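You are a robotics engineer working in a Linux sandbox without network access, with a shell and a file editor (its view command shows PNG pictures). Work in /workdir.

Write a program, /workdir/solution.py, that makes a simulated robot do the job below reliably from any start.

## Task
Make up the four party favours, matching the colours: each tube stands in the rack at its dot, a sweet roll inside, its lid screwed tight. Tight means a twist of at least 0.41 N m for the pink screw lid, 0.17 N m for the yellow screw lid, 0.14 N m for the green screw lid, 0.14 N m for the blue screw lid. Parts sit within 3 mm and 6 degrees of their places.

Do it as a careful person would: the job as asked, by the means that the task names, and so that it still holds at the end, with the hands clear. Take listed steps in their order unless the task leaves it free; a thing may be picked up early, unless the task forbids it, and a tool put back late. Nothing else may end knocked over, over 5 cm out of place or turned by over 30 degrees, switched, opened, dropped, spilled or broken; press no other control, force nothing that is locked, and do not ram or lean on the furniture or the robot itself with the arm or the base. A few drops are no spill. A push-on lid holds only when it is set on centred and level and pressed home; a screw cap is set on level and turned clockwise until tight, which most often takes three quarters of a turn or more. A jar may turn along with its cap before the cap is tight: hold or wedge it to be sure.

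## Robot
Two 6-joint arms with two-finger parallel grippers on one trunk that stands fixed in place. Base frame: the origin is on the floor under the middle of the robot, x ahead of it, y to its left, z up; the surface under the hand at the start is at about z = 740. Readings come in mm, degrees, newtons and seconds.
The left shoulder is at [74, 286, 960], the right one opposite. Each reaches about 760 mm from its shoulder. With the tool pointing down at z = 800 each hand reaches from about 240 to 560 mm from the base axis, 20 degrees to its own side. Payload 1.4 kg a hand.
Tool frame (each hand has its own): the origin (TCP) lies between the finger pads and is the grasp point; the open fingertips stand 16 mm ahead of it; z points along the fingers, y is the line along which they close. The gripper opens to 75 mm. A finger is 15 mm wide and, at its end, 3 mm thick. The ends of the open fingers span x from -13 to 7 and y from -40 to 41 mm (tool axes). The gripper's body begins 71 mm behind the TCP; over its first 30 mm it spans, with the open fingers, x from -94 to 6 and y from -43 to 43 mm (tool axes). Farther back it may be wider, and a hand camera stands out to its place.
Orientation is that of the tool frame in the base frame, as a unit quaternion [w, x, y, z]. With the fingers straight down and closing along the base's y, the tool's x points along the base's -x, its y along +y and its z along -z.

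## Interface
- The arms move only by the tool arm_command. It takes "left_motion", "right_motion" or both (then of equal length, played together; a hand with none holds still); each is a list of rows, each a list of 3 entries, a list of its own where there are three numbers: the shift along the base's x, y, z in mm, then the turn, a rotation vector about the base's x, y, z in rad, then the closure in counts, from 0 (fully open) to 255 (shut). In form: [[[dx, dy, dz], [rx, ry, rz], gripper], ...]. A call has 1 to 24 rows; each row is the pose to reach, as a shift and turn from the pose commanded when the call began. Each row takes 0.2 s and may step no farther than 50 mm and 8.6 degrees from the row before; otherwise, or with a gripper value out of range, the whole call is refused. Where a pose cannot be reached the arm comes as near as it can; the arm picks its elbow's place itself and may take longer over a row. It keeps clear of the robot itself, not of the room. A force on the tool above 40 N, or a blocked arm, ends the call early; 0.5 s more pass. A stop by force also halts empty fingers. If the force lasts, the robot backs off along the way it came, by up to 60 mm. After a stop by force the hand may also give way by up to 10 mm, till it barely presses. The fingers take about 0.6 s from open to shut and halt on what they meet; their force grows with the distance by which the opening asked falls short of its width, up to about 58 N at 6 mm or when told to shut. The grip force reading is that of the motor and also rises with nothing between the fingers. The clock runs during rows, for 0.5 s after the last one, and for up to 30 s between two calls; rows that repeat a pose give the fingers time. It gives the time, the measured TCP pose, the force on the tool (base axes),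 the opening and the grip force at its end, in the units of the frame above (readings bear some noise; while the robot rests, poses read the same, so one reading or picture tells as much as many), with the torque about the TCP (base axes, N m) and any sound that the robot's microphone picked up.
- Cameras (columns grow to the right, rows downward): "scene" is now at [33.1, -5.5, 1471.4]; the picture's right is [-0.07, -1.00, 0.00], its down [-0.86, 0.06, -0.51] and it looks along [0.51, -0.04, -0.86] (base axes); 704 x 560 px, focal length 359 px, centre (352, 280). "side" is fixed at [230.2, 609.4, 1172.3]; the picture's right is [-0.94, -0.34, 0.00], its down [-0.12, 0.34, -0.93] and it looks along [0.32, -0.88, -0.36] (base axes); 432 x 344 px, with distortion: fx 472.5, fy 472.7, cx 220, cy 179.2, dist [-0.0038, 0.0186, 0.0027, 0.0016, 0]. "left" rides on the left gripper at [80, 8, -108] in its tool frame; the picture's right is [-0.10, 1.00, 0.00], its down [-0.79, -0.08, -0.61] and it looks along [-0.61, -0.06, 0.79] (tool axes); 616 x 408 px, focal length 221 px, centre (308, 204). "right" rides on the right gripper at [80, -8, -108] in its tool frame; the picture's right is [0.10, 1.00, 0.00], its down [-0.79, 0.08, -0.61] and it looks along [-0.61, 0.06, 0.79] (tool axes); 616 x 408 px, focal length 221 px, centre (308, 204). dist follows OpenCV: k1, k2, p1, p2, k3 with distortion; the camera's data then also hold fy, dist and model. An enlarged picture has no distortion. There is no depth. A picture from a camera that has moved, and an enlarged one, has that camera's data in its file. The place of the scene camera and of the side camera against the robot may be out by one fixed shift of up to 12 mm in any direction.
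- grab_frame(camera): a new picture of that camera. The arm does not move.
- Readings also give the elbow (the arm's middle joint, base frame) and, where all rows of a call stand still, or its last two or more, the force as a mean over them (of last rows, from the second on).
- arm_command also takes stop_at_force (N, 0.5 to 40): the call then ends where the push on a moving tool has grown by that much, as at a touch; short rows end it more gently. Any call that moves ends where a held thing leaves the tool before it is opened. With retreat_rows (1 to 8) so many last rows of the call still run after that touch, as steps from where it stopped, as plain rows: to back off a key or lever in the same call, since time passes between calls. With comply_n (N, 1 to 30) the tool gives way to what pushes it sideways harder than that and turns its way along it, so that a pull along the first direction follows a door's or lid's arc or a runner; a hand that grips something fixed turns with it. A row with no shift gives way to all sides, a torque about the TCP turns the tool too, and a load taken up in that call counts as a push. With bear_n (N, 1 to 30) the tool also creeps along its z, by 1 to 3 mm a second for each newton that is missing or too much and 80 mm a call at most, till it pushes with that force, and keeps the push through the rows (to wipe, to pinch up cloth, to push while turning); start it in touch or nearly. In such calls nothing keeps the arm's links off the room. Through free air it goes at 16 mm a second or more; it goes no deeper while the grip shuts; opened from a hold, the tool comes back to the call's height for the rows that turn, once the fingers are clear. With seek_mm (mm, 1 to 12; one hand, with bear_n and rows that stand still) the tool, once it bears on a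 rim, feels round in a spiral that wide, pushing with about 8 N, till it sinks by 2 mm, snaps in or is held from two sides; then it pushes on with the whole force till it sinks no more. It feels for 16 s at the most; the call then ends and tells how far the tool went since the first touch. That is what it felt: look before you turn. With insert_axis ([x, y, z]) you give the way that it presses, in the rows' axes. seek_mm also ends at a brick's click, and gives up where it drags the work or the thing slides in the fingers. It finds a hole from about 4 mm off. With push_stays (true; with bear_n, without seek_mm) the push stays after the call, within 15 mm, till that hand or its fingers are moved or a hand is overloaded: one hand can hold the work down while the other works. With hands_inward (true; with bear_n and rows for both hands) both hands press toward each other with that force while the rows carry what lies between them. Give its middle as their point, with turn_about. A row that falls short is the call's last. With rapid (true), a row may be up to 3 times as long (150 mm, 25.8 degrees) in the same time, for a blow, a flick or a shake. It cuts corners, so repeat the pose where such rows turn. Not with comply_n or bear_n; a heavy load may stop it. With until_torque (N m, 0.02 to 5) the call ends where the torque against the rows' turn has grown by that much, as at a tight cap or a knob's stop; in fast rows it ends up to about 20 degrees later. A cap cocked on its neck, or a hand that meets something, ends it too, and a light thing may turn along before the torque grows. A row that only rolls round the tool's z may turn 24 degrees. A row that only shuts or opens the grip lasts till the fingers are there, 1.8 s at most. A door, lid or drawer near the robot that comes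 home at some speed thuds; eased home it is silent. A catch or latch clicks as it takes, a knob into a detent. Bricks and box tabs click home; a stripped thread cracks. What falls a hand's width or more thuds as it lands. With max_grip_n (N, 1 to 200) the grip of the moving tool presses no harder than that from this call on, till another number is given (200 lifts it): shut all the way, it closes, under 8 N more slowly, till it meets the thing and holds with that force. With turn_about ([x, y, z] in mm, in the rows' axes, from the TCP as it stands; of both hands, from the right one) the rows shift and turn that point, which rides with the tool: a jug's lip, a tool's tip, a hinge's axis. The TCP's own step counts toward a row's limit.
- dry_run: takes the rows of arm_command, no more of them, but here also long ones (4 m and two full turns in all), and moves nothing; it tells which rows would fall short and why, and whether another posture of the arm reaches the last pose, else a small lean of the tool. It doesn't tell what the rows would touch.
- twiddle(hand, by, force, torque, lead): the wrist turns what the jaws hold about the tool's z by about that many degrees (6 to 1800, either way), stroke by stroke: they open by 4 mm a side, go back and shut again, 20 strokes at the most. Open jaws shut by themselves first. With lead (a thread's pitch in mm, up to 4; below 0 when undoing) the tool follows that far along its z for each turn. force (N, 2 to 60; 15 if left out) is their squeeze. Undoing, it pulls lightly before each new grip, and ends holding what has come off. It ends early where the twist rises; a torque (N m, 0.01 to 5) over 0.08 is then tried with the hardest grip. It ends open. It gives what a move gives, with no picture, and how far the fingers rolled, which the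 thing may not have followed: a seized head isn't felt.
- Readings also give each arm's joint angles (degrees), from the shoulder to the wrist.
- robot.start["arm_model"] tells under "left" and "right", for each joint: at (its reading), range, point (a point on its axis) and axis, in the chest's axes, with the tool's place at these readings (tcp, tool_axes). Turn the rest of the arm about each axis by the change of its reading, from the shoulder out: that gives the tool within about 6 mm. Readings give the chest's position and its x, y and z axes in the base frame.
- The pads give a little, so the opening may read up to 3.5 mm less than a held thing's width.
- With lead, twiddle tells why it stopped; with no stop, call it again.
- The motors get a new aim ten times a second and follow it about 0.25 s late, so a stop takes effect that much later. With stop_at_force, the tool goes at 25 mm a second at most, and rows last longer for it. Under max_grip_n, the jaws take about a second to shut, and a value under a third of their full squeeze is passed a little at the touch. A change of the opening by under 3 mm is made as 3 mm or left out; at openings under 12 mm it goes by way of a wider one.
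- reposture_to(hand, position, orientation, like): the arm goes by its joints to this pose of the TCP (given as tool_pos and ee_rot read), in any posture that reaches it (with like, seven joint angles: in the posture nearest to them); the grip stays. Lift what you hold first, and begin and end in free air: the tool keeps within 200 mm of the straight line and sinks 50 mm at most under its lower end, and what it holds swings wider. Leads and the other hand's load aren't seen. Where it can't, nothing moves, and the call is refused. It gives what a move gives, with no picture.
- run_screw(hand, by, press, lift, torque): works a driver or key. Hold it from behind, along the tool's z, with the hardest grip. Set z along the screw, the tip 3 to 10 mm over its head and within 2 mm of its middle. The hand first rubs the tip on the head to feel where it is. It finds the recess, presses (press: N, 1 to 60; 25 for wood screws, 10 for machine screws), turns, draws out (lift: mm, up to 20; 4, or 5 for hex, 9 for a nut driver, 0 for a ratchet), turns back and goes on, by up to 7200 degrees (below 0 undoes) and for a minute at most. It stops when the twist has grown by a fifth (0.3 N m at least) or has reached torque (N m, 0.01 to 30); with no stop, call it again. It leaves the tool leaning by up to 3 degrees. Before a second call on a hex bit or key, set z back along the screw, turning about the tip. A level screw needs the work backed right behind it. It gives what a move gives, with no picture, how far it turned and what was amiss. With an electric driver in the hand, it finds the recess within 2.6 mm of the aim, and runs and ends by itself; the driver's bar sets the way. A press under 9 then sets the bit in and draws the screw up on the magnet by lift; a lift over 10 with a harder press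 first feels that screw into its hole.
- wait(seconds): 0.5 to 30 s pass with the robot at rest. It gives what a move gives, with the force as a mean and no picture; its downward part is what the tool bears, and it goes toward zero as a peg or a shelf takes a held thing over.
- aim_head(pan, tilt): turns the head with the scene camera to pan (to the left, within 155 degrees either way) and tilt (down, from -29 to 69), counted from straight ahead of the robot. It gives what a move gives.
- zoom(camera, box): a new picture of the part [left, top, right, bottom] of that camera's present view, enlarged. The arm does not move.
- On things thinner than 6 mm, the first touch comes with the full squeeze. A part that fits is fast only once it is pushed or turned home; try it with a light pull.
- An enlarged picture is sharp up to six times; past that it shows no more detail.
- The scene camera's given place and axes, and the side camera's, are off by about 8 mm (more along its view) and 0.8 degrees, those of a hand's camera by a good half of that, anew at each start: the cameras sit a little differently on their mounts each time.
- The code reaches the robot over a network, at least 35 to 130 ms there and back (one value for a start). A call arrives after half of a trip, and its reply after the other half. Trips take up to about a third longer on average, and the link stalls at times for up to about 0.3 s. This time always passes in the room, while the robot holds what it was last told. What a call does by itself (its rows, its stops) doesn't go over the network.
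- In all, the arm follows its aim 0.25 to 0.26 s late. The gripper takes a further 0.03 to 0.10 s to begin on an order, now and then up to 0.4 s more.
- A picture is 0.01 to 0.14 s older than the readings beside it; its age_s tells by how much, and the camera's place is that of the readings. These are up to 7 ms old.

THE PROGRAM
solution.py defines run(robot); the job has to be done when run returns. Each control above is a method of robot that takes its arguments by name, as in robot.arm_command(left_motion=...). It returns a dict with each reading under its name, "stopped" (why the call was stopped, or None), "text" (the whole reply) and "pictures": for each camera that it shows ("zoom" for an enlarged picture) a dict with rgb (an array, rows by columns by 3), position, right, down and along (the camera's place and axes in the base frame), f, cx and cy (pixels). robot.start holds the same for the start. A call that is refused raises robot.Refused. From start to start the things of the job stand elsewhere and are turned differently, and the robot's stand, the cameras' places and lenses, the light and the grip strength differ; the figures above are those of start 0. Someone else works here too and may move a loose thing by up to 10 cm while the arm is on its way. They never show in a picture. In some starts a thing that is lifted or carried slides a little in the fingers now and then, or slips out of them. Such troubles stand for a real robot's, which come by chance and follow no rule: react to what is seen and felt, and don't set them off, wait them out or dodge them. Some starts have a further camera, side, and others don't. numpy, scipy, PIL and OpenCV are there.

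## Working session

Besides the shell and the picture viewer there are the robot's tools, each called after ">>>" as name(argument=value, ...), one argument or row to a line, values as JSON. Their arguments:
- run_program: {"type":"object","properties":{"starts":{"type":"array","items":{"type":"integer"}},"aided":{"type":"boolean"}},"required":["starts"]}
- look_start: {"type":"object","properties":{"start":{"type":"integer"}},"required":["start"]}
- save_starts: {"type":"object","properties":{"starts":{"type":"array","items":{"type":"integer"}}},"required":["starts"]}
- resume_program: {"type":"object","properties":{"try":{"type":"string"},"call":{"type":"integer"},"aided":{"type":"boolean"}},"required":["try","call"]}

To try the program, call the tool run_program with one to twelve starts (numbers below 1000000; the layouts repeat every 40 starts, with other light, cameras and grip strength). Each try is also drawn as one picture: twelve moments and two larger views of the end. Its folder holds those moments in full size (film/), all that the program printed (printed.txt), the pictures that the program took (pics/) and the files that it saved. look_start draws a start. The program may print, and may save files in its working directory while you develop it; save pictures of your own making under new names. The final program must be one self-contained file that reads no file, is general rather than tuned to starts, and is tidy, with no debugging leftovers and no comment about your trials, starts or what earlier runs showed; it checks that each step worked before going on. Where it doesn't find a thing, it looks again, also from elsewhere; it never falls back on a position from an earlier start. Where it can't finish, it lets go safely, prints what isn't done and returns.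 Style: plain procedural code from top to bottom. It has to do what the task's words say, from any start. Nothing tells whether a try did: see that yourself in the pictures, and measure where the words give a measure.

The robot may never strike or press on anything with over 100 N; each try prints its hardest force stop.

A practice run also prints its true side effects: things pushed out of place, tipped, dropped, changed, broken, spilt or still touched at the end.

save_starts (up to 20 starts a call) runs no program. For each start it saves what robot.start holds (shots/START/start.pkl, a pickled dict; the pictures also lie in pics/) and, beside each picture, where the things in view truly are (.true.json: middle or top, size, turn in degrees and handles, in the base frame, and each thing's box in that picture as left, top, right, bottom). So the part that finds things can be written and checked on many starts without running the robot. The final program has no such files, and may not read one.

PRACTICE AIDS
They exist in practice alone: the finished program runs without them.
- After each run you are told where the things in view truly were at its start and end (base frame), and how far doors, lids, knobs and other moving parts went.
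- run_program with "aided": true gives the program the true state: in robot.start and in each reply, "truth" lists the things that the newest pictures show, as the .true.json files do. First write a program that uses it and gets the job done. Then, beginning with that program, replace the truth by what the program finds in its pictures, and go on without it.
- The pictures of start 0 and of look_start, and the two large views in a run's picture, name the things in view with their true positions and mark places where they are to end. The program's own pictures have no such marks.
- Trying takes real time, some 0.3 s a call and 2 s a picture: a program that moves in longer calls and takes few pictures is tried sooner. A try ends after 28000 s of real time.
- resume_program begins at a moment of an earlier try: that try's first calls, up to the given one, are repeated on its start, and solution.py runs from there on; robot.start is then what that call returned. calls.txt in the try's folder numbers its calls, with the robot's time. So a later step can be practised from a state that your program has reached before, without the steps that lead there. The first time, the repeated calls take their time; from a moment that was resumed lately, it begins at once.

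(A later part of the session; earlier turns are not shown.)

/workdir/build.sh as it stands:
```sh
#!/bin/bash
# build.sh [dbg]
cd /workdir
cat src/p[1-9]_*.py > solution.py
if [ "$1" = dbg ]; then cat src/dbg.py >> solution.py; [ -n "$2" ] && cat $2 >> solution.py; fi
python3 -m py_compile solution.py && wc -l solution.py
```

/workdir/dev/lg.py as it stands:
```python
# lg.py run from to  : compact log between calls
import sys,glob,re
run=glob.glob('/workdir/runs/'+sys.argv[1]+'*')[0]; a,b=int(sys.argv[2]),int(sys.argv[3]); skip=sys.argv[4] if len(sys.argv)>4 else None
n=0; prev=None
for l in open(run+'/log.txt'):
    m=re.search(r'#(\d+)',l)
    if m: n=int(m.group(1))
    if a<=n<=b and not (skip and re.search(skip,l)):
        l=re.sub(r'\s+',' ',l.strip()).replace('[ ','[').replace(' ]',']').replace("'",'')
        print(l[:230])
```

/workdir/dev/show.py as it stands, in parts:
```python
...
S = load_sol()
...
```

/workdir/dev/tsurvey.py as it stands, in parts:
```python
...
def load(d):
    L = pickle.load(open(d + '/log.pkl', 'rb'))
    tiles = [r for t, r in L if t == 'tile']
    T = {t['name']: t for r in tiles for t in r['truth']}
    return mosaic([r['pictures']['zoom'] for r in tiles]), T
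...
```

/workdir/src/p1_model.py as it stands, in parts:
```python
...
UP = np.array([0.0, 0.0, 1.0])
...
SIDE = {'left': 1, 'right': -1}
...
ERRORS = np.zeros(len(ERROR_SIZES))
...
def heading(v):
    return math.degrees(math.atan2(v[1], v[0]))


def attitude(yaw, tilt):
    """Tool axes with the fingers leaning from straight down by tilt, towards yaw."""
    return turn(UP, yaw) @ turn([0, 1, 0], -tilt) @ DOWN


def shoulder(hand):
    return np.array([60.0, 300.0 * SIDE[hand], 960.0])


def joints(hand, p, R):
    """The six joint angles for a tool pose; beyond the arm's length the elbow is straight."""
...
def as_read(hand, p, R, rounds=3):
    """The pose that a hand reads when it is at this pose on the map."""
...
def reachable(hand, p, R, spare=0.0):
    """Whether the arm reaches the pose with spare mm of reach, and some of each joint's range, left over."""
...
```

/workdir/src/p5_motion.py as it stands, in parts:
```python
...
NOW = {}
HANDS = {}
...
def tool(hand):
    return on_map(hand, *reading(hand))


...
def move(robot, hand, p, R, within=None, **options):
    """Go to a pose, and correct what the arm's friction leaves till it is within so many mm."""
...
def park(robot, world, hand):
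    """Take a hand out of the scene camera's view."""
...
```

>>> run_program(
  starts=[51,41],
  aided=true,
)

```text
start 51: the program ran to its end; ended at 308 s after 162 calls; force stops 0; side effects: none; picture: runs/023_start51/film.png
truly, at the start (base frame, mm): brown favour rack middle [607.0, -4.0, 757.0], turned 82.0 degrees; pink banded tube middle [388.0, 41.0, 785.0], turned -162.0 degrees; pink sweet roll middle [547.0, -253.0, 778.0], turned 168.0 degrees; yellow banded tube middle [511.0, 168.0, 785.0], turned 74.0 degrees; yellow sweet roll middle [377.0, -251.0, 778.0], turned -163.0 degrees; green banded tube middle [447.0, 130.0, 785.0], turned 24.0 degrees; green sweet roll middle [496.0, -188.0, 778.0], turned -98.0 degrees; blue banded tube middle [485.0, 65.0, 785.0], turned 172.0 degrees; blue sweet roll middle [471.0, -240.0, 778.0], turned -109.0 degrees; pink screw lid middle [506.0, -91.0, 749.0], turned -114.0 degrees; yellow screw lid middle [503.0, 0.0, 749.0], turned -58.0 degrees; green screw lid middle [430.0, -104.0, 749.0], turned -115.0 degrees; blue screw lid middle [316.0, -42.0, 749.0], turned 68.0 degrees; pink soap box middle [408.0, 260.0, 756.0], turned -90.0 degrees; blue yo-yo box middle [393.0, 355.0, 758.0], turned -90.0 degrees; yellow ribbon spool middle [500.0, -642.0, 771.0], turned 176.0 degrees
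truly, at the end (base frame, mm): brown favour rack middle [607.0, -4.0, 757.0], turned 82.0 degrees; pink banded tube middle [388.0, 41.0, 785.0], turned -162.0 degrees; pink sweet roll middle [547.0, -253.0, 778.0], turned 168.0 degrees; yellow banded tube middle [511.0, 168.0, 785.0], turned 74.0 degrees; yellow sweet roll middle [377.0, -251.0, 778.0], turned -163.0 degrees; green banded tube middle [447.0, 130.0, 785.0], turned 24.0 degrees; green sweet roll middle [496.0, -188.0, 778.0], turned -98.0 degrees; blue banded tube middle [485.0, 65.0, 785.0], turned 172.0 degrees; blue sweet roll middle [471.0, -240.0, 778.0], turned -109.0 degrees; pink screw lid middle [506.0, -91.0, 749.0], turned -114.0 degrees; yellow screw lid middle [503.0, 0.0, 749.0], turned -58.0 degrees; green screw lid middle [430.0, -104.0, 749.0], turned -115.0 degrees; blue screw lid middle [316.0, -42.0, 749.0], turned 68.0 degrees; leaflet middle [807.0, -26.0, 873.0], turned -88.0 degrees; blue yo-yo box middle [393.0, 355.0, 758.0], turned -90.0 degrees; brown shipping box right bottom flap middle [401.0, 505.0, 744.0], turned to -0.0 degrees (shut 90.0, open 0.0)
truly, parts that move: brown shipping box right bottom flap turns from 90 (shut) to 0 (open) degrees: -0 at the start, -0 to -0 on the way, -0 at the end; brown shipping box back bottom flap turns from 90 (shut) to 0 (open) degrees: 0 at the start, 0 to 0 on the way, 0 at the end
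400 A rms [0.7 0.4 0.6] first [0.5 0.6 0.6] drift [-0.3 -0.1 -1.3] [-1.  -0.2  0.6] [-0.4 -0.7 -0.6]
400 B rms [0.9 0.5 0.8] first [1.5 0.5 0.3] drift [0.  0.4 0. ] [-0.   0.3 -0.1] [0.7 0.8 0.8]
400 C rms [0.6 0.5 0.6] first [0.9 0.8 1.1] drift [ 0.3 -0.6 -1. ] [-0.4  1.  -1.4] [ 0.3  1.3 -0.5]
400 D rms [0.6 0.6 0.7] first [0.6 0.6 1. ] drift [0.3 0.3 0.7] [-0.6  0.3  1. ] [1.8 0.6 1.4]
400 E rms [0.5 0.5 0.6] first [2.2 0.7 0.6] drift [-0.4 -0.7  0.8] [-0.7  0.1  0.3] [-1.2 -0.7 -1.1]
600 A rms [0.5 0.7 1.2] first [0.8 0.6 2. ] drift [ 0.5 -0.4  1.7] [0.3 1.3 2.1] [ 0.1 -0.6  0.8]
600 B rms [0.4 0.9 0.7] first [1.1 0.2 1.6] drift [ 0.4 -0.1 -0.2] [-0.6 -0.4  0.7] [0.1 0.3 0.5]
600 C rms [0.7 0.8 1.1] first [0.5 0.6 0.4] drift [-0.7  0.3  0.2] [-0.1 -0.1 -0.8] [0.7 0.3 2. ]
600 D rms [0.7 0.7 0.5] first [1.  0.6 3. ] drift [ 0.6 -0.4  2.1] [0.2 0.5 3.6] [-0.3 -0.2  2.2]
600 E rms [0.5 0.6 1.2] first [0.6 0.3 1.9] drift [-0.3 -0.4 -0.4] [ 0.1 -0.   0.6] [ 0.2 -1.1  0.9]

start 41: the program ran to its end; ended at 291 s after 162 calls; force stops 0; side effects: none; picture: runs/023_start41/film.png
truly, at the start (base frame, mm): brown favour rack middle [599.0, 26.0, 757.0], turned -93.0 degrees; pink banded tube middle [436.0, 135.0, 785.0], turned -132.0 degrees; pink sweet roll middle [490.0, -190.0, 778.0], turned 39.0 degrees; yellow banded tube middle [513.0, 205.0, 785.0], turned 59.0 degrees; yellow sweet roll middle [462.0, -138.0, 778.0], turned 130.0 degrees; green banded tube middle [374.0, 108.0, 785.0], turned 104.0 degrees; green sweet roll middle [519.0, -124.0, 778.0], turned -105.0 degrees; blue banded tube middle [506.0, 128.0, 785.0], turned -15.0 degrees; blue sweet roll middle [353.0, -142.0, 778.0], turned 118.0 degrees; pink screw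 lid middle [493.0, -40.0, 749.0], turned -84.0 degrees; yellow screw lid middle [444.0, 39.0, 749.0], turned -68.0 degrees; green screw lid middle [419.0, -37.0, 749.0], turned -145.0 degrees; blue screw lid middle [351.0, 24.0, 749.0], turned -102.0 degrees; pink soap box middle [408.0, 310.0, 756.0], turned -90.0 degrees; blue yo-yo box middle [393.0, 405.0, 758.0], turned -90.0 degrees; green crayon box middle [513.0, 375.0, 753.0], turned -90.0 degrees
truly, at the end (base frame, mm): brown favour rack middle [599.0, 26.0, 757.0], turned -93.0 degrees; pink banded tube middle [436.0, 135.0, 785.0], turned -132.0 degrees; pink sweet roll middle [490.0, -190.0, 778.0], turned 39.0 degrees; yellow banded tube middle [513.0, 205.0, 785.0], turned 59.0 degrees; yellow sweet roll middle [462.0, -138.0, 778.0], turned 130.0 degrees; green banded tube middle [374.0, 108.0, 785.0], turned 104.0 degrees; green sweet roll middle [519.0, -124.0, 778.0], turned -105.0 degrees; blue banded tube middle [506.0, 128.0, 785.0], turned -15.0 degrees; blue sweet roll middle [353.0, -142.0, 778.0], turned 118.0 degrees; pink screw lid middle [493.0, -40.0, 749.0], turned -84.0 degrees; yellow screw lid middle [444.0, 39.0, 749.0], turned -68.0 degrees; green screw lid middle [419.0, -37.0, 749.0], turned -145.0 degrees; blue screw lid middle [351.0, 24.0, 749.0], turned -102.0 degrees; leaflet middle [794.0, 11.0, 873.0], turned -92.0 degrees; blue yo-yo box middle [393.0, 405.0, 758.0], turned -90.0 degrees; pink soap box middle [408.0, 310.0, 756.0], turned -90.0 degrees
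truly, parts that move: brown shipping box right bottom flap turns from 90 (shut) to 0 (open) degrees: -0 at the start, -0 to -0 on the way, -0 at the end
400 A rms [3.8 1.5 0.8] first [5.4 1.7 1.8] drift [-13.8  -0.2   2.3] [-15.2  -0.7   2.8] [-13.8  -0.2   2.8]
400 B rms [3.9 3.  4.9] first [8.  0.7 4.5] drift [-17.8   1.3   3.1] [-14.   -0.    4.1] [-14.9   1.    1.9]
400 C rms [3.7 0.8 0.8] first [4.4 2.  4. ] drift [-16.1  -0.8   3.3] [-10.8   0.6   1.7] [-13.9   0.6   3.9]
400 D rms [11.7  2.4  4.5] first [6.9 1.5 3.3] drift [-18.6   0.5   2.5] [-15.6   1.3   2.9] [-18.8   0.3   2.2]
400 E rms [3.7 2.3 3.2] first [6.5 1.9 5.5] drift [-14.6   0.1   2.6] [-15.3   0.2   1.9] [-17.6  -0.4   1.3]
600 A rms [1.  0.6 1.1] first [0.5 1.2 1.2] drift [ 1.5 -1.   2.1] [-0.  -0.1  1.3] [ 0.3 -0.1 -0.1]
600 B rms [0.5 0.7 1.4] first [0.3 0.9 1.1] drift [-0.3 -0.3 -0.3] [-0.7  0.5 -1.4] [0.8 0.2 1.2]
600 C rms [1.1 1.1 0.9] first [1.3 1.4 1.1] drift [ 1.2  0.5 -0.8] [-0.6  0.7  0.1] [-0.2  0.4 -2.2]
600 D rms [0.5 0.8 1.2] first [0.7 0.6 1.5] drift [0.9 1.1 3. ] [-0.3  1.1  0.6] [-1.  -0.1  1.2]
600 E rms [0.5 0.9 2. ] first [0.5 0.8 0.8] drift [ 0.6  0.9 -1.1] [1.1 0.3 2.7] [-0.5 -0.4  0.1]
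```

```bash
cd /workdir/dev; python3 - <<'EOF'
from show import *
np.set_printoptions(precision=1,suppress=True,linewidth=200)
C=np.array([pickle.load(open('/workdir/shots/%d/start.pkl'%s,'rb'))['chest position'] for s in range(40)]); print(C.min(0),C.max(0))
for z in (930,916,900): print(S.joints('right',np.array([400.,-60,z]),S.attitude(35,0)),S.reachable('right',np.array([400.,-60,z]),S.attitude(35,0)))
EOF
```

```text
[ -0.1  -0.3 959.8] [  0.2   0.1 960.3]
[35.2 45.8 51.9 82.2 90.   0.2] True
[35.2 45.5 55.7 78.8 90.   0.2] True
[35.2 45.4 59.5 75.1 90.   0.2] True
```

```bash
cd /workdir/dev; cat > bigerr.py <<'EOF'
import sys,glob,re,numpy as np
from collections import Counter
np.set_printoptions(precision=0,suppress=True,linewidth=200)
def nums(s): return np.array([float(v) for v in re.findall(r'-?\d+\.?\d*',s)])
C=Counter();N=Counter()
for run in sorted(sum([glob.glob('/workdir/runs/'+a+'*') for a in sys.argv[2:]],[])):
    f='start'; out=[]
    for l in open(run+'/log.txt'):
        if l.startswith(' >'): f=l.split()[1]
        m=re.match(r'  #(\d+) [\d.]+ (.) n(\d+) \[([^\]]*)\] err \[([^\]]*)\] ([\d.]+)',l)
        if m:
            e=nums(m.group(5)); p=nums(m.group(4)); N[f]+=1
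            if np.linalg.norm(e)>float(sys.argv[1]) and f not in ('sink','lower_till_touch','screw_down') and p[2]<1000: C[f]+=1; out.append('#%s %s %s %s%s'%(m.group(1),f[:8],m.group(2),p,e))
    print(run[-7:],len(out),re.sub(r'\s+',' ','; '.join(out[:7])).replace('.','').replace('[ ','['))
print({k:(C[k],N[k]) for k in N})
EOF
python3 bigerr.py 9 022; grep -n "400\|^ *[0-9]* .*arm_command" ../runs/023_start41/calls.txt | sed -n 1,8p | cut -c1-200
```

```text
start41 2 #874 line_up l [610 85 867][-6 8 -4]; #932 put_down l [611 69 869][-6 6 -22]
start48 0 
start49 0 
start50 12 #81 bring_ov r [456 -135 928][64 -123 -6]; #82 bring_ov r [444 -109 927][71 -121 -8]; #317 lift l [354 85 842][-12 8 -17]; #546 bring_ov r [395 15 917][-58 32 -0]; #547 bring_ov r [397 11 914][-66 34 -2]; #548 bring_ov r [398 9 914][-67 35 -1]; #549 bring_ov r [401 6 913][-67 35 -2]
start51 15 #50 bring_ov r [546 -212 920][70 -152 -10]; #51 bring_ov r [541 -204 918][84 -176 -14]; #52 bring_ov r [542 -194 919][91 -173 -12]; #53 bring_ov r [537 -185 918][91 -172 -14]; #54 bring_ov r [528 -179 917][88 -172 -15]; #55 bring_ov r [532 -168 916][95 -162 -15]; #56 bring_ov r [527 -160 917][95 -162 -15]
start52 0 
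start53 3 #274 line_up l [614 25 862][-6 1 -8]; #1124 line_up l [633 149 864][-8 2 -8]; #1205 line_up l [635 149 862][-7 1 -8]
start54 0 
{'start': (0, 154), 'approach': (0, 506), 'close_in': (0, 961), 'lift': (1, 192), 'set_on_table': (0, 204), 'lower_till_touch': (0, 225), 'let_go': (0, 590), 'bring_over': (23, 260), 'line_up': (7, 541), 'sink': (0, 304), 'hold_from_side': (0, 208), 'tighten': (0, 346), 'release_side': (0, 108), 'put_down': (1, 42)}
1:1 3.2 s arm_command
2:2 6.9 s arm_command
3:3 11.1 s arm_command
4:4 12.9 s arm_command
5:5 13.7 s arm_command
6:6 14.6 s arm_command
7:7 16.4 s arm_command
8:8 18.4 s arm_command
```

```bash
cd /workdir/dev; python3 lg.py 022_start51 40 66 "fit|learn" | cut -c1-220; echo; python3 lg.py 022_start50 69 86 "fit|learn" | cut -c1-220;  echo; python3 lg.py 022_start50 534 556 "fit|learn" | cut -c1-220
```

```text
#40 49.8 r n23 [527.1 -274.4 876.8] err [-0.2 -1.2 1.6] 0.8 j6 -90 F [-0.6 -0.8 0.5] Tz -0.02 0.02 gap 39.1 0.1
#41 51.2 r n4 [546.3 -243.8 861.] err [-0.6 0.4 -1.] 0.4 j6 -96 F [-2.2 -0.2 0.5] Tz 0.02 0.02 gap 39.1 0.0
#43 52.3 r n2 [545.6 -248.5 840.5] err [0.5 -0.6 -0.1] 0.3 j6 -96 F [1.7 -0.3 0.] Tz -0.01 0.02 gap 39.1 0.1
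> close_in
#45 54.2 r n2 [545.5 -249.9 818.] err [0. 0.6 0.7] 0.1 j6 -96 F [-2.6 0. -0.4] Tz -0.04 -0.03 gap 39.1 0.2 {stop_at_force: 20}
#46 56.8 r n3 [545.1 -249.5 817.3] err [-0.4 0.4 -0.8] 0.2 j6 -96 F [0.1 0.5 0.3] Tz -0.01 0.03 gap 20.2 11.0 {max_grip_n: 15}
> lift
#47 58.1 r n4 [544.7 -249.8 837.5] err [-0.4 -0.3 -1.8] 0.1 j6 -96 F [-0.1 0. -1.8] Tz -0.01 -0.04 gap 20.2 10.9
> bring_over
#49 60.2 r n6 [545.1 -249.6 920.5] err [0.4 0.2 3.] 0.3 j6 -96 F [-4.3 -0.7 -1.1] Tz -0.02 0.02 gap 20.2 10.4
#50 62.1 r n23 [546. -211.9 920.3] err [70. -152.5 -9.9] 82.8 j6 -75 F [-8.8 -1.6 -2.] Tz 0.02 0.04 gap 20.2 10.7 right hand out of reach, approached as far as the arm can: row 7 (row 7: joint 4 at its end (1 is at the s
#51 63.5 r n23 [541.1 -204.1 917.5] err [83.6 -176.4 -13.7] 96.2 j6 -70 F [3.5 0.9 -1.2] Tz 0.03 -0.03 gap 20.2 10.7 right hand out of reach, approached as far as the arm can: row 4 (row 4: joint 4 at its end (1 is at th
#52 64.9 r n23 [542. -194.4 918.7] err [90.8 -173.2 -12.] 96.1 j6 -64 F [-5.4 -1.4 -2.9] Tz -0.02 0.01 gap 20.2 11.1 right hand out of reach, approached as far as the arm can: row 4 (row 4: joint 4 at its end (1 is at th
#53 66.2 r n23 [537.1 -185.2 917.9] err [91. -171.7 -13.5] 96.2 j6 -59 F [-4.7 -2.3 -1.8] Tz 0.01 0.01 gap 20.2 10.1 right hand out of reach, approached as far as the arm can: row 4 (row 4: joint 4 at its end (1 is at th
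#54 67.6 r n23 [528.1 -178.9 916.9] err [88.5 -172.1 -14.7] 96.4 j6 -54 F [4.6 0.4 0.2] Tz -0.05 0.01 gap 20.2 10.3 right hand out of reach, approached as far as the arm can: row 4 (row 4: joint 4 at its end (1 is at the
#55 69.0 r n23 [531.5 -168.1 916.3] err [94.8 -162. -15.1] 93.1 j6 -48 F [2.1 0.6 -0.2] Tz 0.03 0.04 gap 20.2 10.5 right hand out of reach, approached as far as the arm can: row 4 (row 4: joint 4 at its end (1 is at the 
#56 70.4 r n23 [527.1 -160.1 917.] err [95. -161.8 -14.7] 93.1 j6 -43 F [-6.7 -2.6 -2.2] Tz 0.02 0.02 gap 20.2 10.8 right hand out of reach, approached as far as the arm can: row 4 (row 4: joint 4 at its end (1 is at the
#57 71.8 r n23 [519.7 -152.9 917.1] err [93.8 -160.9 -15.4] 93.2 j6 -38 F [-5.3 -2. -1.7] Tz 0.03 0.02 gap 20.2 10.7 right hand out of reach, approached as far as the arm can: row 4 (row 4: joint 4 at its end (1 is at th
#58 73.2 r n23 [517.1 -144.4 915.4] err [98. -158.3 -17.7] 93.1 j6 -33 F [3.6 1.2 -0.1] Tz 0.07 0.01 gap 20.2 10.4 right hand out of reach, approached as far as the arm can: row 4 (row 4: joint 4 at its end (1 is at the 
#59 74.5 r n23 [513.4 -135.3 916.3] err [100.4 -155.6 -17.1] 93.6 j6 -28 F [-4.3 -2.5 -1.9] Tz 0.05 0.03 gap 20.2 10.4 right hand out of reach, approached as far as the arm can: row 4 (row 4: joint 4 at its end (1 is at 
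#60 75.9 r n23 [504.8 -130.5 916.9] err [98.1 -157.2 -17.3] 93.3 j6 -23 F [1.5 0.1 -0.4] Tz -0.03 -0.01 gap 20.2 10.7 right hand out of reach, approached as far as the arm can: row 4 (row 4: joint 4 at its end (1 is at t
#61 77.3 r n23 [500.2 -121.3 917.] err [100. -153.8 -18.] 93.1 j6 -17 F [1.8 0.1 0.1] Tz 0.03 0.02 gap 20.2 10.3 right hand out of reach, approached as far as the arm can: row 4 (row 4: joint 4 at its end (1 is at the sh
both: [122.4 -164.8 10.9]
> line_up
#63 79.2 r n23 [490.9 -99.9 914.8] err [77.7 -116.9 -6.2] 68.2 j6 -4 F [2. 0.9 -0.8] Tz -0.03 0.01 gap 20.2 11.0 right hand out of reach, approached as far as the arm can: row 6 (row 6: joint 4 at its end (1 is at the sh
#64 81.0 r n23 [480.2 -81.7 916.1] err [82.6 -115. -4.9] 69.7 j6 7 F [-6.8 -5.4 -1.9] Tz 0.01 0.03 gap 20.2 10.5 right hand out of reach, approached as far as the arm can: row 6 (row 6: joint 4 at its end (1 is at the sh
#65 86.2 r n23 [370.5 42.2 920.4] err [-11. -6.5 -1.5] 2.7 j6 102 F [2.6 2.6 -0.4] Tz 0.01 0.02 gap 20.2 10.3
#66 88.0 r n6 [384.2 47. 921.6] err [-0.9 1.7 2.7] 0.5 j6 102 F [-1.4 -0.7 0.7] Tz 0.01 0.04 gap 20.2 10.9

SURVEY #69 rack [492.5 -116.3] p:lid[379 -156]0.64,rol[498 -323]0.91,tub[329 56]0.64 y:lid[390 -79]0.82,rol[381 -292]0.80,tub[410 113]0.71 g:lid[270 -229]0.72,rol[411 -243]0.86,tub[497 171]0.90 b:lid[285 -127]0.70,rol[26
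STEP pink right room 13 roll -> tube [329.3 56.2 770.] tilt 0
> approach
#70 105.1 r n2 [235.8 -440.8 1019.4] err [0.1 -0.1 0.1] 0.2 j6 -29 F [-0.3 -0.2 -0.8] Tz 0.0 0.02 gap 38.9 0.1
#71 110.3 r n23 [497.5 -323.2 862.1] err [-0.7 -0.1 0.1] 0.2 j6 92 F [-2.1 0. -0.1] Tz 0.02 -0.02 gap 38.9 0.1
#73 111.7 r n3 [477.4 -322.2 840.] err [0. 0.8 -1.] 0.3 j6 92 F [2.8 -0.4 -0.8] Tz 0.04 -0.01 gap 38.9 0.0
> close_in
#75 113.5 r n2 [477.1 -323.2 818.6] err [0.2 -0.4 1.1] 0.4 j6 92 F [0.9 0. 1.2] Tz 0.0 0.05 gap 38.9 0.0 {stop_at_force: 20}
#76 116.0 r n3 [477.1 -322.9 818.5] err [-0. 0.3 -0.1] 0.0 j6 92 F [1. 0.2 0.3] Tz 0.02 -0.02 gap 20.4 11.8 {max_grip_n: 15}
> lift
#77 117.4 r n4 [476.5 -323. 838.6] err [-0.5 -0.1 -1.9] 0.2 j6 92 F [1.4 0.9 -2.6] Tz -0.02 0.01 gap 20.4 11.3
> bring_over
#79 119.4 r n6 [477.2 -323.2 918.8] err [0.7 -0.2 0.2] 0.0 j6 92 F [0.2 0.2 -1.6] Tz 0.0 -0.01 gap 20.4 11.6
#80 124.5 r n23 [466.5 -161.9 927.7] err [0.5 -0.6 1.4] 0.6 j6 19 F [-7.6 -2.7 -2.] Tz 0.02 -0.01 gap 20.4 11.3
#81 126.5 r n23 [456.5 -134.6 927.8] err [63.5 -122.7 -6.5] 82.2 j6 7 F [2.3 1. 0.] Tz 0.0 0.04 gap 20.4 11.8 right hand out of reach, approached as far as the arm can: row 7 (row 7: joint 4 at its end (1 is at the shoul
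#82 128.4 r n23 [444.4 -109.3 926.6] err [71.1 -121. -8.5] 82.6 j6 -5 F [2.7 1.9 0.7] Tz -0.01 0.0 gap 20.4 11.3 right hand out of reach, approached as far as the arm can: row 7 (row 7: joint 4 at its end (1 is at the sh
#83 133.6 r n23 [351.5 33.5 935.7] err [-0.5 -0.5 -0.3] 0.1 j6 -79 F [2.1 4. 0.8] Tz 0.0 0.03 gap 20.4 11.9
#84 135.2 r n5 [328.3 56. 937.1] err [-0.8 -0.2 -0.7] 0.2 j6 -93 F [0.3 0.4 -0.6] Tz 0.01 0.01 gap 20.4 12.0
both: [19.4 9.1 25.9]
> line_up
#86 137.0 r n5 [309.2 50.3 926.7] err [1.3 0.1 0.5] 0.3 j6 -91 F [1.3 3.2 0.3] Tz 0.02 0.02 gap 20.4 11.2

SURVEY #534 rack [489. -148.8] p:cap[388 21]0.70 y:lid[390 -79]0.82,rol[381 -292]0.82,tub/0[244 130]0.85 g:rac[486 -181]1.00 b:lid[285 -127]0.65,rol[264 -324]0.67,tub/-14[485 36]0.87
true pink lid [382, 26, 824] y164 t0 | roll [384, 26, 782] y123 t1 | tube [382, 26, 785] y1 t0
STEP pink right room 67 capped -> rack [497.8 -50.2 748.] tilt 0
> approach
#535 955.1 r n2 [258.7 -438.6 1017.2] err [-0.1 0.4 0.4] 0.2 j6 -29 F [0.6 -0.6 -1.7] Tz 0.04 -0.02 gap 58.8 0.1
#536 960.1 r n22 [388.8 21.7 883.4] err [0.4 -0. 1.4] 0.5 j6 58 F [-3. -3.6 -0.8] Tz 0.03 0.01 gap 58.8 0.1
#538 961.2 r n2 [383.7 19.4 859.6] err [-0.3 -0.4 -1.4] 0.3 j6 59 F [4.2 3.6 0.6] Tz -0.01 -0.03 gap 58.8 0.0
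> close_in
#540 963.0 r n2 [382.8 20.5 838.8] err [-0.2 0.1 2.] 0.2 j6 59 F [0.4 0.9 0.9] Tz 0.06 0.0 gap 58.8 0.1 {stop_at_force: 20}
#541 964.0 r n2 [383.8 20.6 836.5] err [0.8 0.2 -0.4] 0.2 j6 59 F [0.2 -0.3 -0.2] Tz 0.01 0.0 gap 58.8 0.3 {stop_at_force: 20}
#542 965.8 r n3 [384.2 21.1 836.1] err [0.4 0.5 -0.4] 0.2 j6 59 F [-2.4 -3. 0.2] Tz 0.0 0.05 gap 40.0 37.1 {max_grip_n: 40}
> lift
#543 967.1 r n4 [383.8 20.2 856.2] err [-0.3 -0.9 -1.8] 0.2 j6 59 F [1.1 1.7 -0.2] Tz -0.03 -0.02 gap 40.0 36.7
> bring_over
#545 968.9 r n5 [383.4 20. 917.6] err [-0.4 -0.2 1.3] 0.2 j6 59 F [5.6 5.1 -0.4] Tz 0.01 0.01 gap 40.0 37.4
#546 970.9 r n23 [395.3 15. 916.7] err [-57.8 32. -0.1] 83.1 j6 42 F [-3.7 -2.8 -0.9] Tz -0.05 -0.01 gap 40.0 37.1 right hand out of reach, approached as far as the arm can: row 7 (row 7: joint 4 at its end (1 is at the 
#547 972.2 r n23 [396.8 10.9 913.9] err [-66.3 34.4 -2.5] 93.6 j6 37 F [3.1 2.5 -0.3] Tz -0.03 -0.02 gap 40.0 37.3 right hand out of reach, approached as far as the arm can: row 4 (row 4: joint 4 at its end (1 is at the 
#548 973.6 r n23 [398.4 8.6 914.1] err [-67.1 35.1 -1.4] 93.5 j6 33 F [1.4 0.7 -0.9] Tz 0.01 0.01 gap 40.0 36.7 right hand out of reach, approached as far as the arm can: row 4 (row 4: joint 4 at its end (1 is at the sho
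#549 975.0 r n23 [400.8 6.4 913.4] err [-67.2 35. -2.1] 93.8 j6 29 F [-2.1 -0.1 -1.6] Tz 0.0 0.03 gap 40.0 36.8 right hand out of reach, approached as far as the arm can: row 4 (row 4: joint 4 at its end (1 is at the sho
#550 976.3 r n23 [404.2 5.4 911.9] err [-66.6 36.3 -3.5] 93.4 j6 24 F [3.8 4.6 -0.2] Tz 0.02 0.0 gap 40.0 37.1 right hand out of reach, approached as far as the arm can: row 4 (row 4: joint 4 at its end (1 is at the shou
#551 977.7 r n23 [405.8 2.6 912.1] err [-68.1 35.5 -3.] 93.6 j6 20 F [1.1 1. 0.3] Tz -0.01 -0.03 gap 40.0 37.4 right hand out of reach, approached as far as the arm can: row 4 (row 4: joint 4 at its end (1 is at the shou
#552 979.2 r n23 [409.3 -1.6 909.5] err [-67.3 33.7 8.2] 90.4 j6 12 F [-3.4 -2.9 -1.9] Tz -0.07 0.03 gap 40.0 37.4 right hand out of reach, approached as far as the arm can: row 5 (row 5: joint 4 at its end (1 is at the 
#553 980.8 r n23 [413.8 -5.4 907.4] err [-68.5 34.1 7.3] 91.2 j6 4 F [3.3 2.5 -0.3] Tz -0.02 0.0 gap 40.0 37.1 right hand out of reach, approached as far as the arm can: row 5 (row 5: joint 4 at its end (1 is at the shou
#554 982.6 r n23 [423.7 -10.7 904.9] err [-64.7 33.2 5.8] 85.3 j6 -10 F [1.2 0.9 0.2] Tz 0.0 0.02 gap 40.0 36.9 right hand out of reach, approached as far as the arm can: row 6 (row 6: joint 4 at its end (1 is at the sho
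#555 987.7 r n23 [496.8 -51.3 899.2] err [-1.5 -1. 1.2] 0.4 j6 -115 F [-1. -1.2 -1.] Tz -0.02 -0.01 gap 40.0 37.2
both: [2.4 3.8 30.9]
> line_up
```

```bash
cd /workdir/dev; python3 - <<'EOF'
from show import *
np.set_printoptions(precision=1,suppress=True,linewidth=200)
st=pickle.load(open('/workdir/shots/0/start.pkl','rb'))
print([j['range'] for j in st['arm_model']['right']['joints']] if 'joints' in st['arm_model']['right'] else st['arm_model']['right'])
for run,P in (('022_start51',([545.1,-249.6,920.5],[546,-211.9,920.3],[517.1,-144.4,915.4],[480,-81,916])),('022_start50',([466.5,-161.9,927.7],[456.5,-134.6,927.8],[395.3,15,916.7],[413.8,-5.4,907.4]))):
    S.ERRORS[:]=pickle.load(open('/workdir/runs/'+run+'/fits.pkl','rb'))[2]; print(S.ERRORS[15:30])
    for p in P:
        p=np.array(p); R=S.attitude(S.heading(p-S.shoulder('right')),0)
        print(p,S.joints('right',*S.as_read('right',p,R)),S.reachable('right',p,R))
EOF
grep -m3 "out of reach" ../runs/022_start51/log.txt | sed 's/.*right hand/right hand/' | cut -c1-600;  grep -c "out of reach" ../runs/02[12]*/log.txt
```

```text
{'at': [-41.57, 4.2, 0.0, 88.84, 86.66, 90.42, -41.4], 'range': [[-148.0, 173.0], [-88.0, 118.0], [0.0, 0.0], [2.0, 175.0], [-88.0, 88.0], [2.0, 178.0], [-118.0, 118.0]], 'point': [[60.0, -300.0, -40.9], [75.0, -313.3, 0.0], [75.0, -313.3, 0.0], [89.5, -326.1, 263.3], [274.9, -490.6, 310.2], [304.7, -517.0, 236.4], [275.1, -491.1, 200.9]], 'axis': [[0.0, 0.0, 1.0], [0.6636, 0.7481, 0.0], [0.0, 0.0, 0.0], [0.6636, 0.7481, 0.0], [0.6636, 0.7481, 0.0], [-0.7481, 0.6636, -0.0052], [-0.001, -0.0089, -1.0]], 'slides': [False, False, False, False, False, False, False], 'tcp': [231.0, -492.2, 69.9], 'tool_axes': [[-1.0, 0.003, 0.001], [0.003, 1.0, -0.0089], [-0.001, -0.0089, -1.0]]}
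[ 0.5  0.   0.1  2.4 -0.1 -0.3 -0.4  0.3 -0.1 -0.3  0.1 -0.  -0.4 -1.5 -2.2]
[ 545.1 -249.6  920.5] [ 5.2 67.3 14.5 95.8 90.1  0.2] False
[ 546.  -211.9  920.3] [ 9.7 67.6 14.5 95.5 90.1  0.3] False
[ 517.1 -144.4  915.4] [18.4 67.6 14.5 95.5 90.1  0.4] False
[480 -81 916] [27.4 67.2 14.5 95.9 90.1  0.6] False
[ 0.3  0.2 -0.2  1.6 -1.4 -5.   0.3  0.2  0.2 -0.1  0.2  0.1  7.3 -1.7 -1.9]
[ 466.5 -161.9  927.7] [20.2 47.2 49.5 81.8 91.3  6.8] True
[ 456.5 -134.6  927.8] [24.1 47.7 48.6 82.2 91.3  6.9] True
[395.3  15.  916.7] [44.6 67.1 14.5 97.  91.3  6.9] False
[413.8  -5.4 907.4] [41.2 68.1 14.5 96.  91.3  6.9] False
right hand out of reach, approached as far as the arm can: row 7 (row 7: joint 4 at its end (1 is at the shoulder); short by 12.0 mm and 6.0 degrees)
right hand out of reach, approached as far as the arm can: row 4 (row 4: joint 4 at its end (1 is at the shoulder); short by 8.0 mm and 3.0 degrees)
right hand out of reach, approached as far as the arm can: row 4 (row 4: joint 4 at its end (1 is at the shoulder); short by 7.0 mm and 3.0 degrees)
../runs/021_start40/log.txt:0
../runs/021_start41/log.txt:15
../runs/021_start42/log.txt:0
../runs/021_start43/log.txt:0
../runs/021_start44/log.txt:0
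../runs/021_start45/log.txt:1
../runs/021_start46/log.txt:0
../runs/021_start47/log.txt:1
../runs/022_start41/log.txt:0
../runs/022_start48/log.txt:0
../runs/022_start49/log.txt:0
../runs/022_start50/log.txt:11
../runs/022_start51/log.txt:14
../runs/022_start52/log.txt:0
../runs/022_start53/log.txt:0
../runs/022_start54/log.txt:0
```

```bash
cd /workdir; cat > dev/probe2.py <<'EOF'

def run(robot):
    NOW.update(robot.start); ERRORS[:] = 0
    import io, contextlib
    for hand in SIDE: HANDS[hand] = {'closure': 0, 'load': None, 'width': 0, 'origin': None, 'beside': False, 'mount': np.zeros(6)}
    res = []
    np.set_printoptions(precision=1, suppress=True)
    with contextlib.redirect_stdout(io.StringIO()):
        park(robot, None, 'left'); park(robot, None, 'right'); hand = 'right'
        p0, R = np.array([400., -60, 930]), attitude(35, 0)
        for dz in (20, 0, 0, 0, 0, -14, -14, -30, -30, 0, 0):
            move(robot, hand, p0 + dz * UP, R)
            res.append('%d %s %s %s' % (dz, tool(hand)[0] - p0 - dz * UP, np.array(NOW['right_joint angles']), ' '.join(l for l in NOW['text'].split('\n') if 'reach' in l or 'itself' in l)[:200]))
    print('\n'.join(res))
EOF
./build.sh dbg dev/probe2.py
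```

```text
1635 solution.py
```

>>> run_program(
  starts=[41],
  aided=true,
)

```text
start 41: the program ran to its end; ended at 22 s after 13 calls; force stops 0; side effects: none; picture: runs/024_start41/film.png
truly, at the start (base frame, mm): brown favour rack middle [599.0, 26.0, 757.0], turned -93.0 degrees; pink banded tube middle [436.0, 135.0, 785.0], turned -132.0 degrees; pink sweet roll middle [490.0, -190.0, 778.0], turned 39.0 degrees; yellow banded tube middle [513.0, 205.0, 785.0], turned 59.0 degrees; yellow sweet roll middle [462.0, -138.0, 778.0], turned 130.0 degrees; green banded tube middle [374.0, 108.0, 785.0], turned 104.0 degrees; green sweet roll middle [519.0, -124.0, 778.0], turned -105.0 degrees; blue banded tube middle [506.0, 128.0, 785.0], turned -15.0 degrees; blue sweet roll middle [353.0, -142.0, 778.0], turned 118.0 degrees; pink screw lid middle [493.0, -40.0, 749.0], turned -84.0 degrees; yellow screw lid middle [444.0, 39.0, 749.0], turned -68.0 degrees; green screw lid middle [419.0, -37.0, 749.0], turned -145.0 degrees; blue screw lid middle [351.0, 24.0, 749.0], turned -102.0 degrees; pink soap box middle [408.0, 310.0, 756.0], turned -90.0 degrees; blue yo-yo box middle [393.0, 405.0, 758.0], turned -90.0 degrees; green crayon box middle [513.0, 375.0, 753.0], turned -90.0 degrees
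truly, at the end (base frame, mm): brown favour rack middle [599.0, 26.0, 757.0], turned -93.0 degrees; pink banded tube middle [436.0, 135.0, 785.0], turned -132.0 degrees; pink sweet roll middle [490.0, -190.0, 778.0], turned 39.0 degrees; yellow banded tube middle [513.0, 205.0, 785.0], turned 59.0 degrees; yellow sweet roll middle [462.0, -138.0, 778.0], turned 130.0 degrees; green banded tube middle [374.0, 108.0, 785.0], turned 104.0 degrees; green sweet roll middle [519.0, -124.0, 778.0], turned -105.0 degrees; blue banded tube middle [506.0, 128.0, 785.0], turned -15.0 degrees; blue sweet roll middle [353.0, -142.0, 778.0], turned 118.0 degrees; pink screw lid middle [493.0, -40.0, 749.0], turned -84.0 degrees; yellow screw lid middle [444.0, 39.0, 749.0], turned -68.0 degrees; green screw lid middle [419.0, -37.0, 749.0], turned -145.0 degrees; blue screw lid middle [351.0, 24.0, 749.0], turned -102.0 degrees; blue yo-yo box middle [393.0, 405.0, 758.0], turned -90.0 degrees; pink soap box middle [408.0, 310.0, 756.0], turned -90.0 degrees; brown shipping box right bottom flap middle [401.0, 555.0, 744.0], turned to -0.0 degrees (shut 90.0, open 0.0)
truly, parts that move: brown shipping box right bottom flap turns from 90 (shut) to 0 (open) degrees: -0 at the start, -0 to -0 on the way, -0 at the end
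20 [25.2 18.5 -3.4] [35.1 47.   0.  45.2 80.5 89.6  0.1] 
0 [-4.7 -3.7 -3.9] [35.2 45.1  0.  54.2 81.6 90.   0.2] 
0 [-0.4 -1.3  0. ] [35.1 45.1  0.  53.1 81.5 90.1  0.3] 
0 [-0.9 -0.5 -0.2] [35.2 45.1  0.  53.1 81.5 90.1  0.3] 
0 [ 1.5 -0.3 -1. ] [35.  45.5  0.  52.6 81.4 90.   0.2] 
-14 [-9.9 -6.   1. ] [35.3 45.7  0.  55.7 81.5 90.   0.1] 
-14 [-10.   -6.    3.6] [35.3 45.2  0.  56.  81.4 90.   0.2] 
-30 [-2.8 -1.5  1.1] [35.2 45.7  0.  58.8 76.4 89.9  0.2] 
-30 [ 0.1 -0.2 -0.5] [35.2 45.5  0.  59.5 75.1 90.   0.2] 
0 [ 4.1  2.4 -1.4] [35.2 45.8  0.  52.1 81.1 90.   0.1] 
0 [4.9 4.3 1.2] [35.3 45.8  0.  51.5 81.1 90.   0.6]
```

```bash
cd /workdir/dev; python3 - <<'EOF'
from show import *
np.set_printoptions(precision=1,suppress=True,linewidth=200)
for run in sorted(glob.glob('/workdir/runs/022*')):
    E=pickle.load(open(run+'/fits.pkl','rb'))[2]; print(run[-2:],E[3:6],E[9:12],E[18:21],E[24:27])
EOF
```

```text
41 [ 1.1 -1.8 -0.1] [-0.4  0.4 -0.2] [ 5.5 -0.8 -0.8] [-0.3  0.1 -0. ]
48 [ 2.6  0.2 -2.2] [-0.6 -0.2  0.1] [ 3.5 -1.   1.5] [-0.4  0.1  0. ]
49 [-0.7  0.5 -1.8] [-0.2 -0.1  0. ] [-0.8 -1.3 -0. ] [-0.2  0.1  0. ]
50 [-0.2 -2.3 -0.9] [-0.   0.1 -0.3] [ 1.6 -1.4 -5. ] [-0.1  0.2  0.1]
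51 [3.6 0.6 0.4] [-0.5 -0.1 -0. ] [ 2.4 -0.1 -0.3] [-0.3  0.1 -0. ]
52 [-0.8 -0.7  2.7] [-0.4  0.1 -0.1] [ 0.3  1.1 -4.1] [-0.3  0.   0.1]
53 [ 0.6  1.5 -3.9] [-0.7  0.5 -0.2] [ 0.4 -0.8 -0.8] [-0.2 -0.  -0.1]
54 [0. 0. 0.] [0. 0. 0.] [0. 0. 0.] [0. 0. 0.]
```

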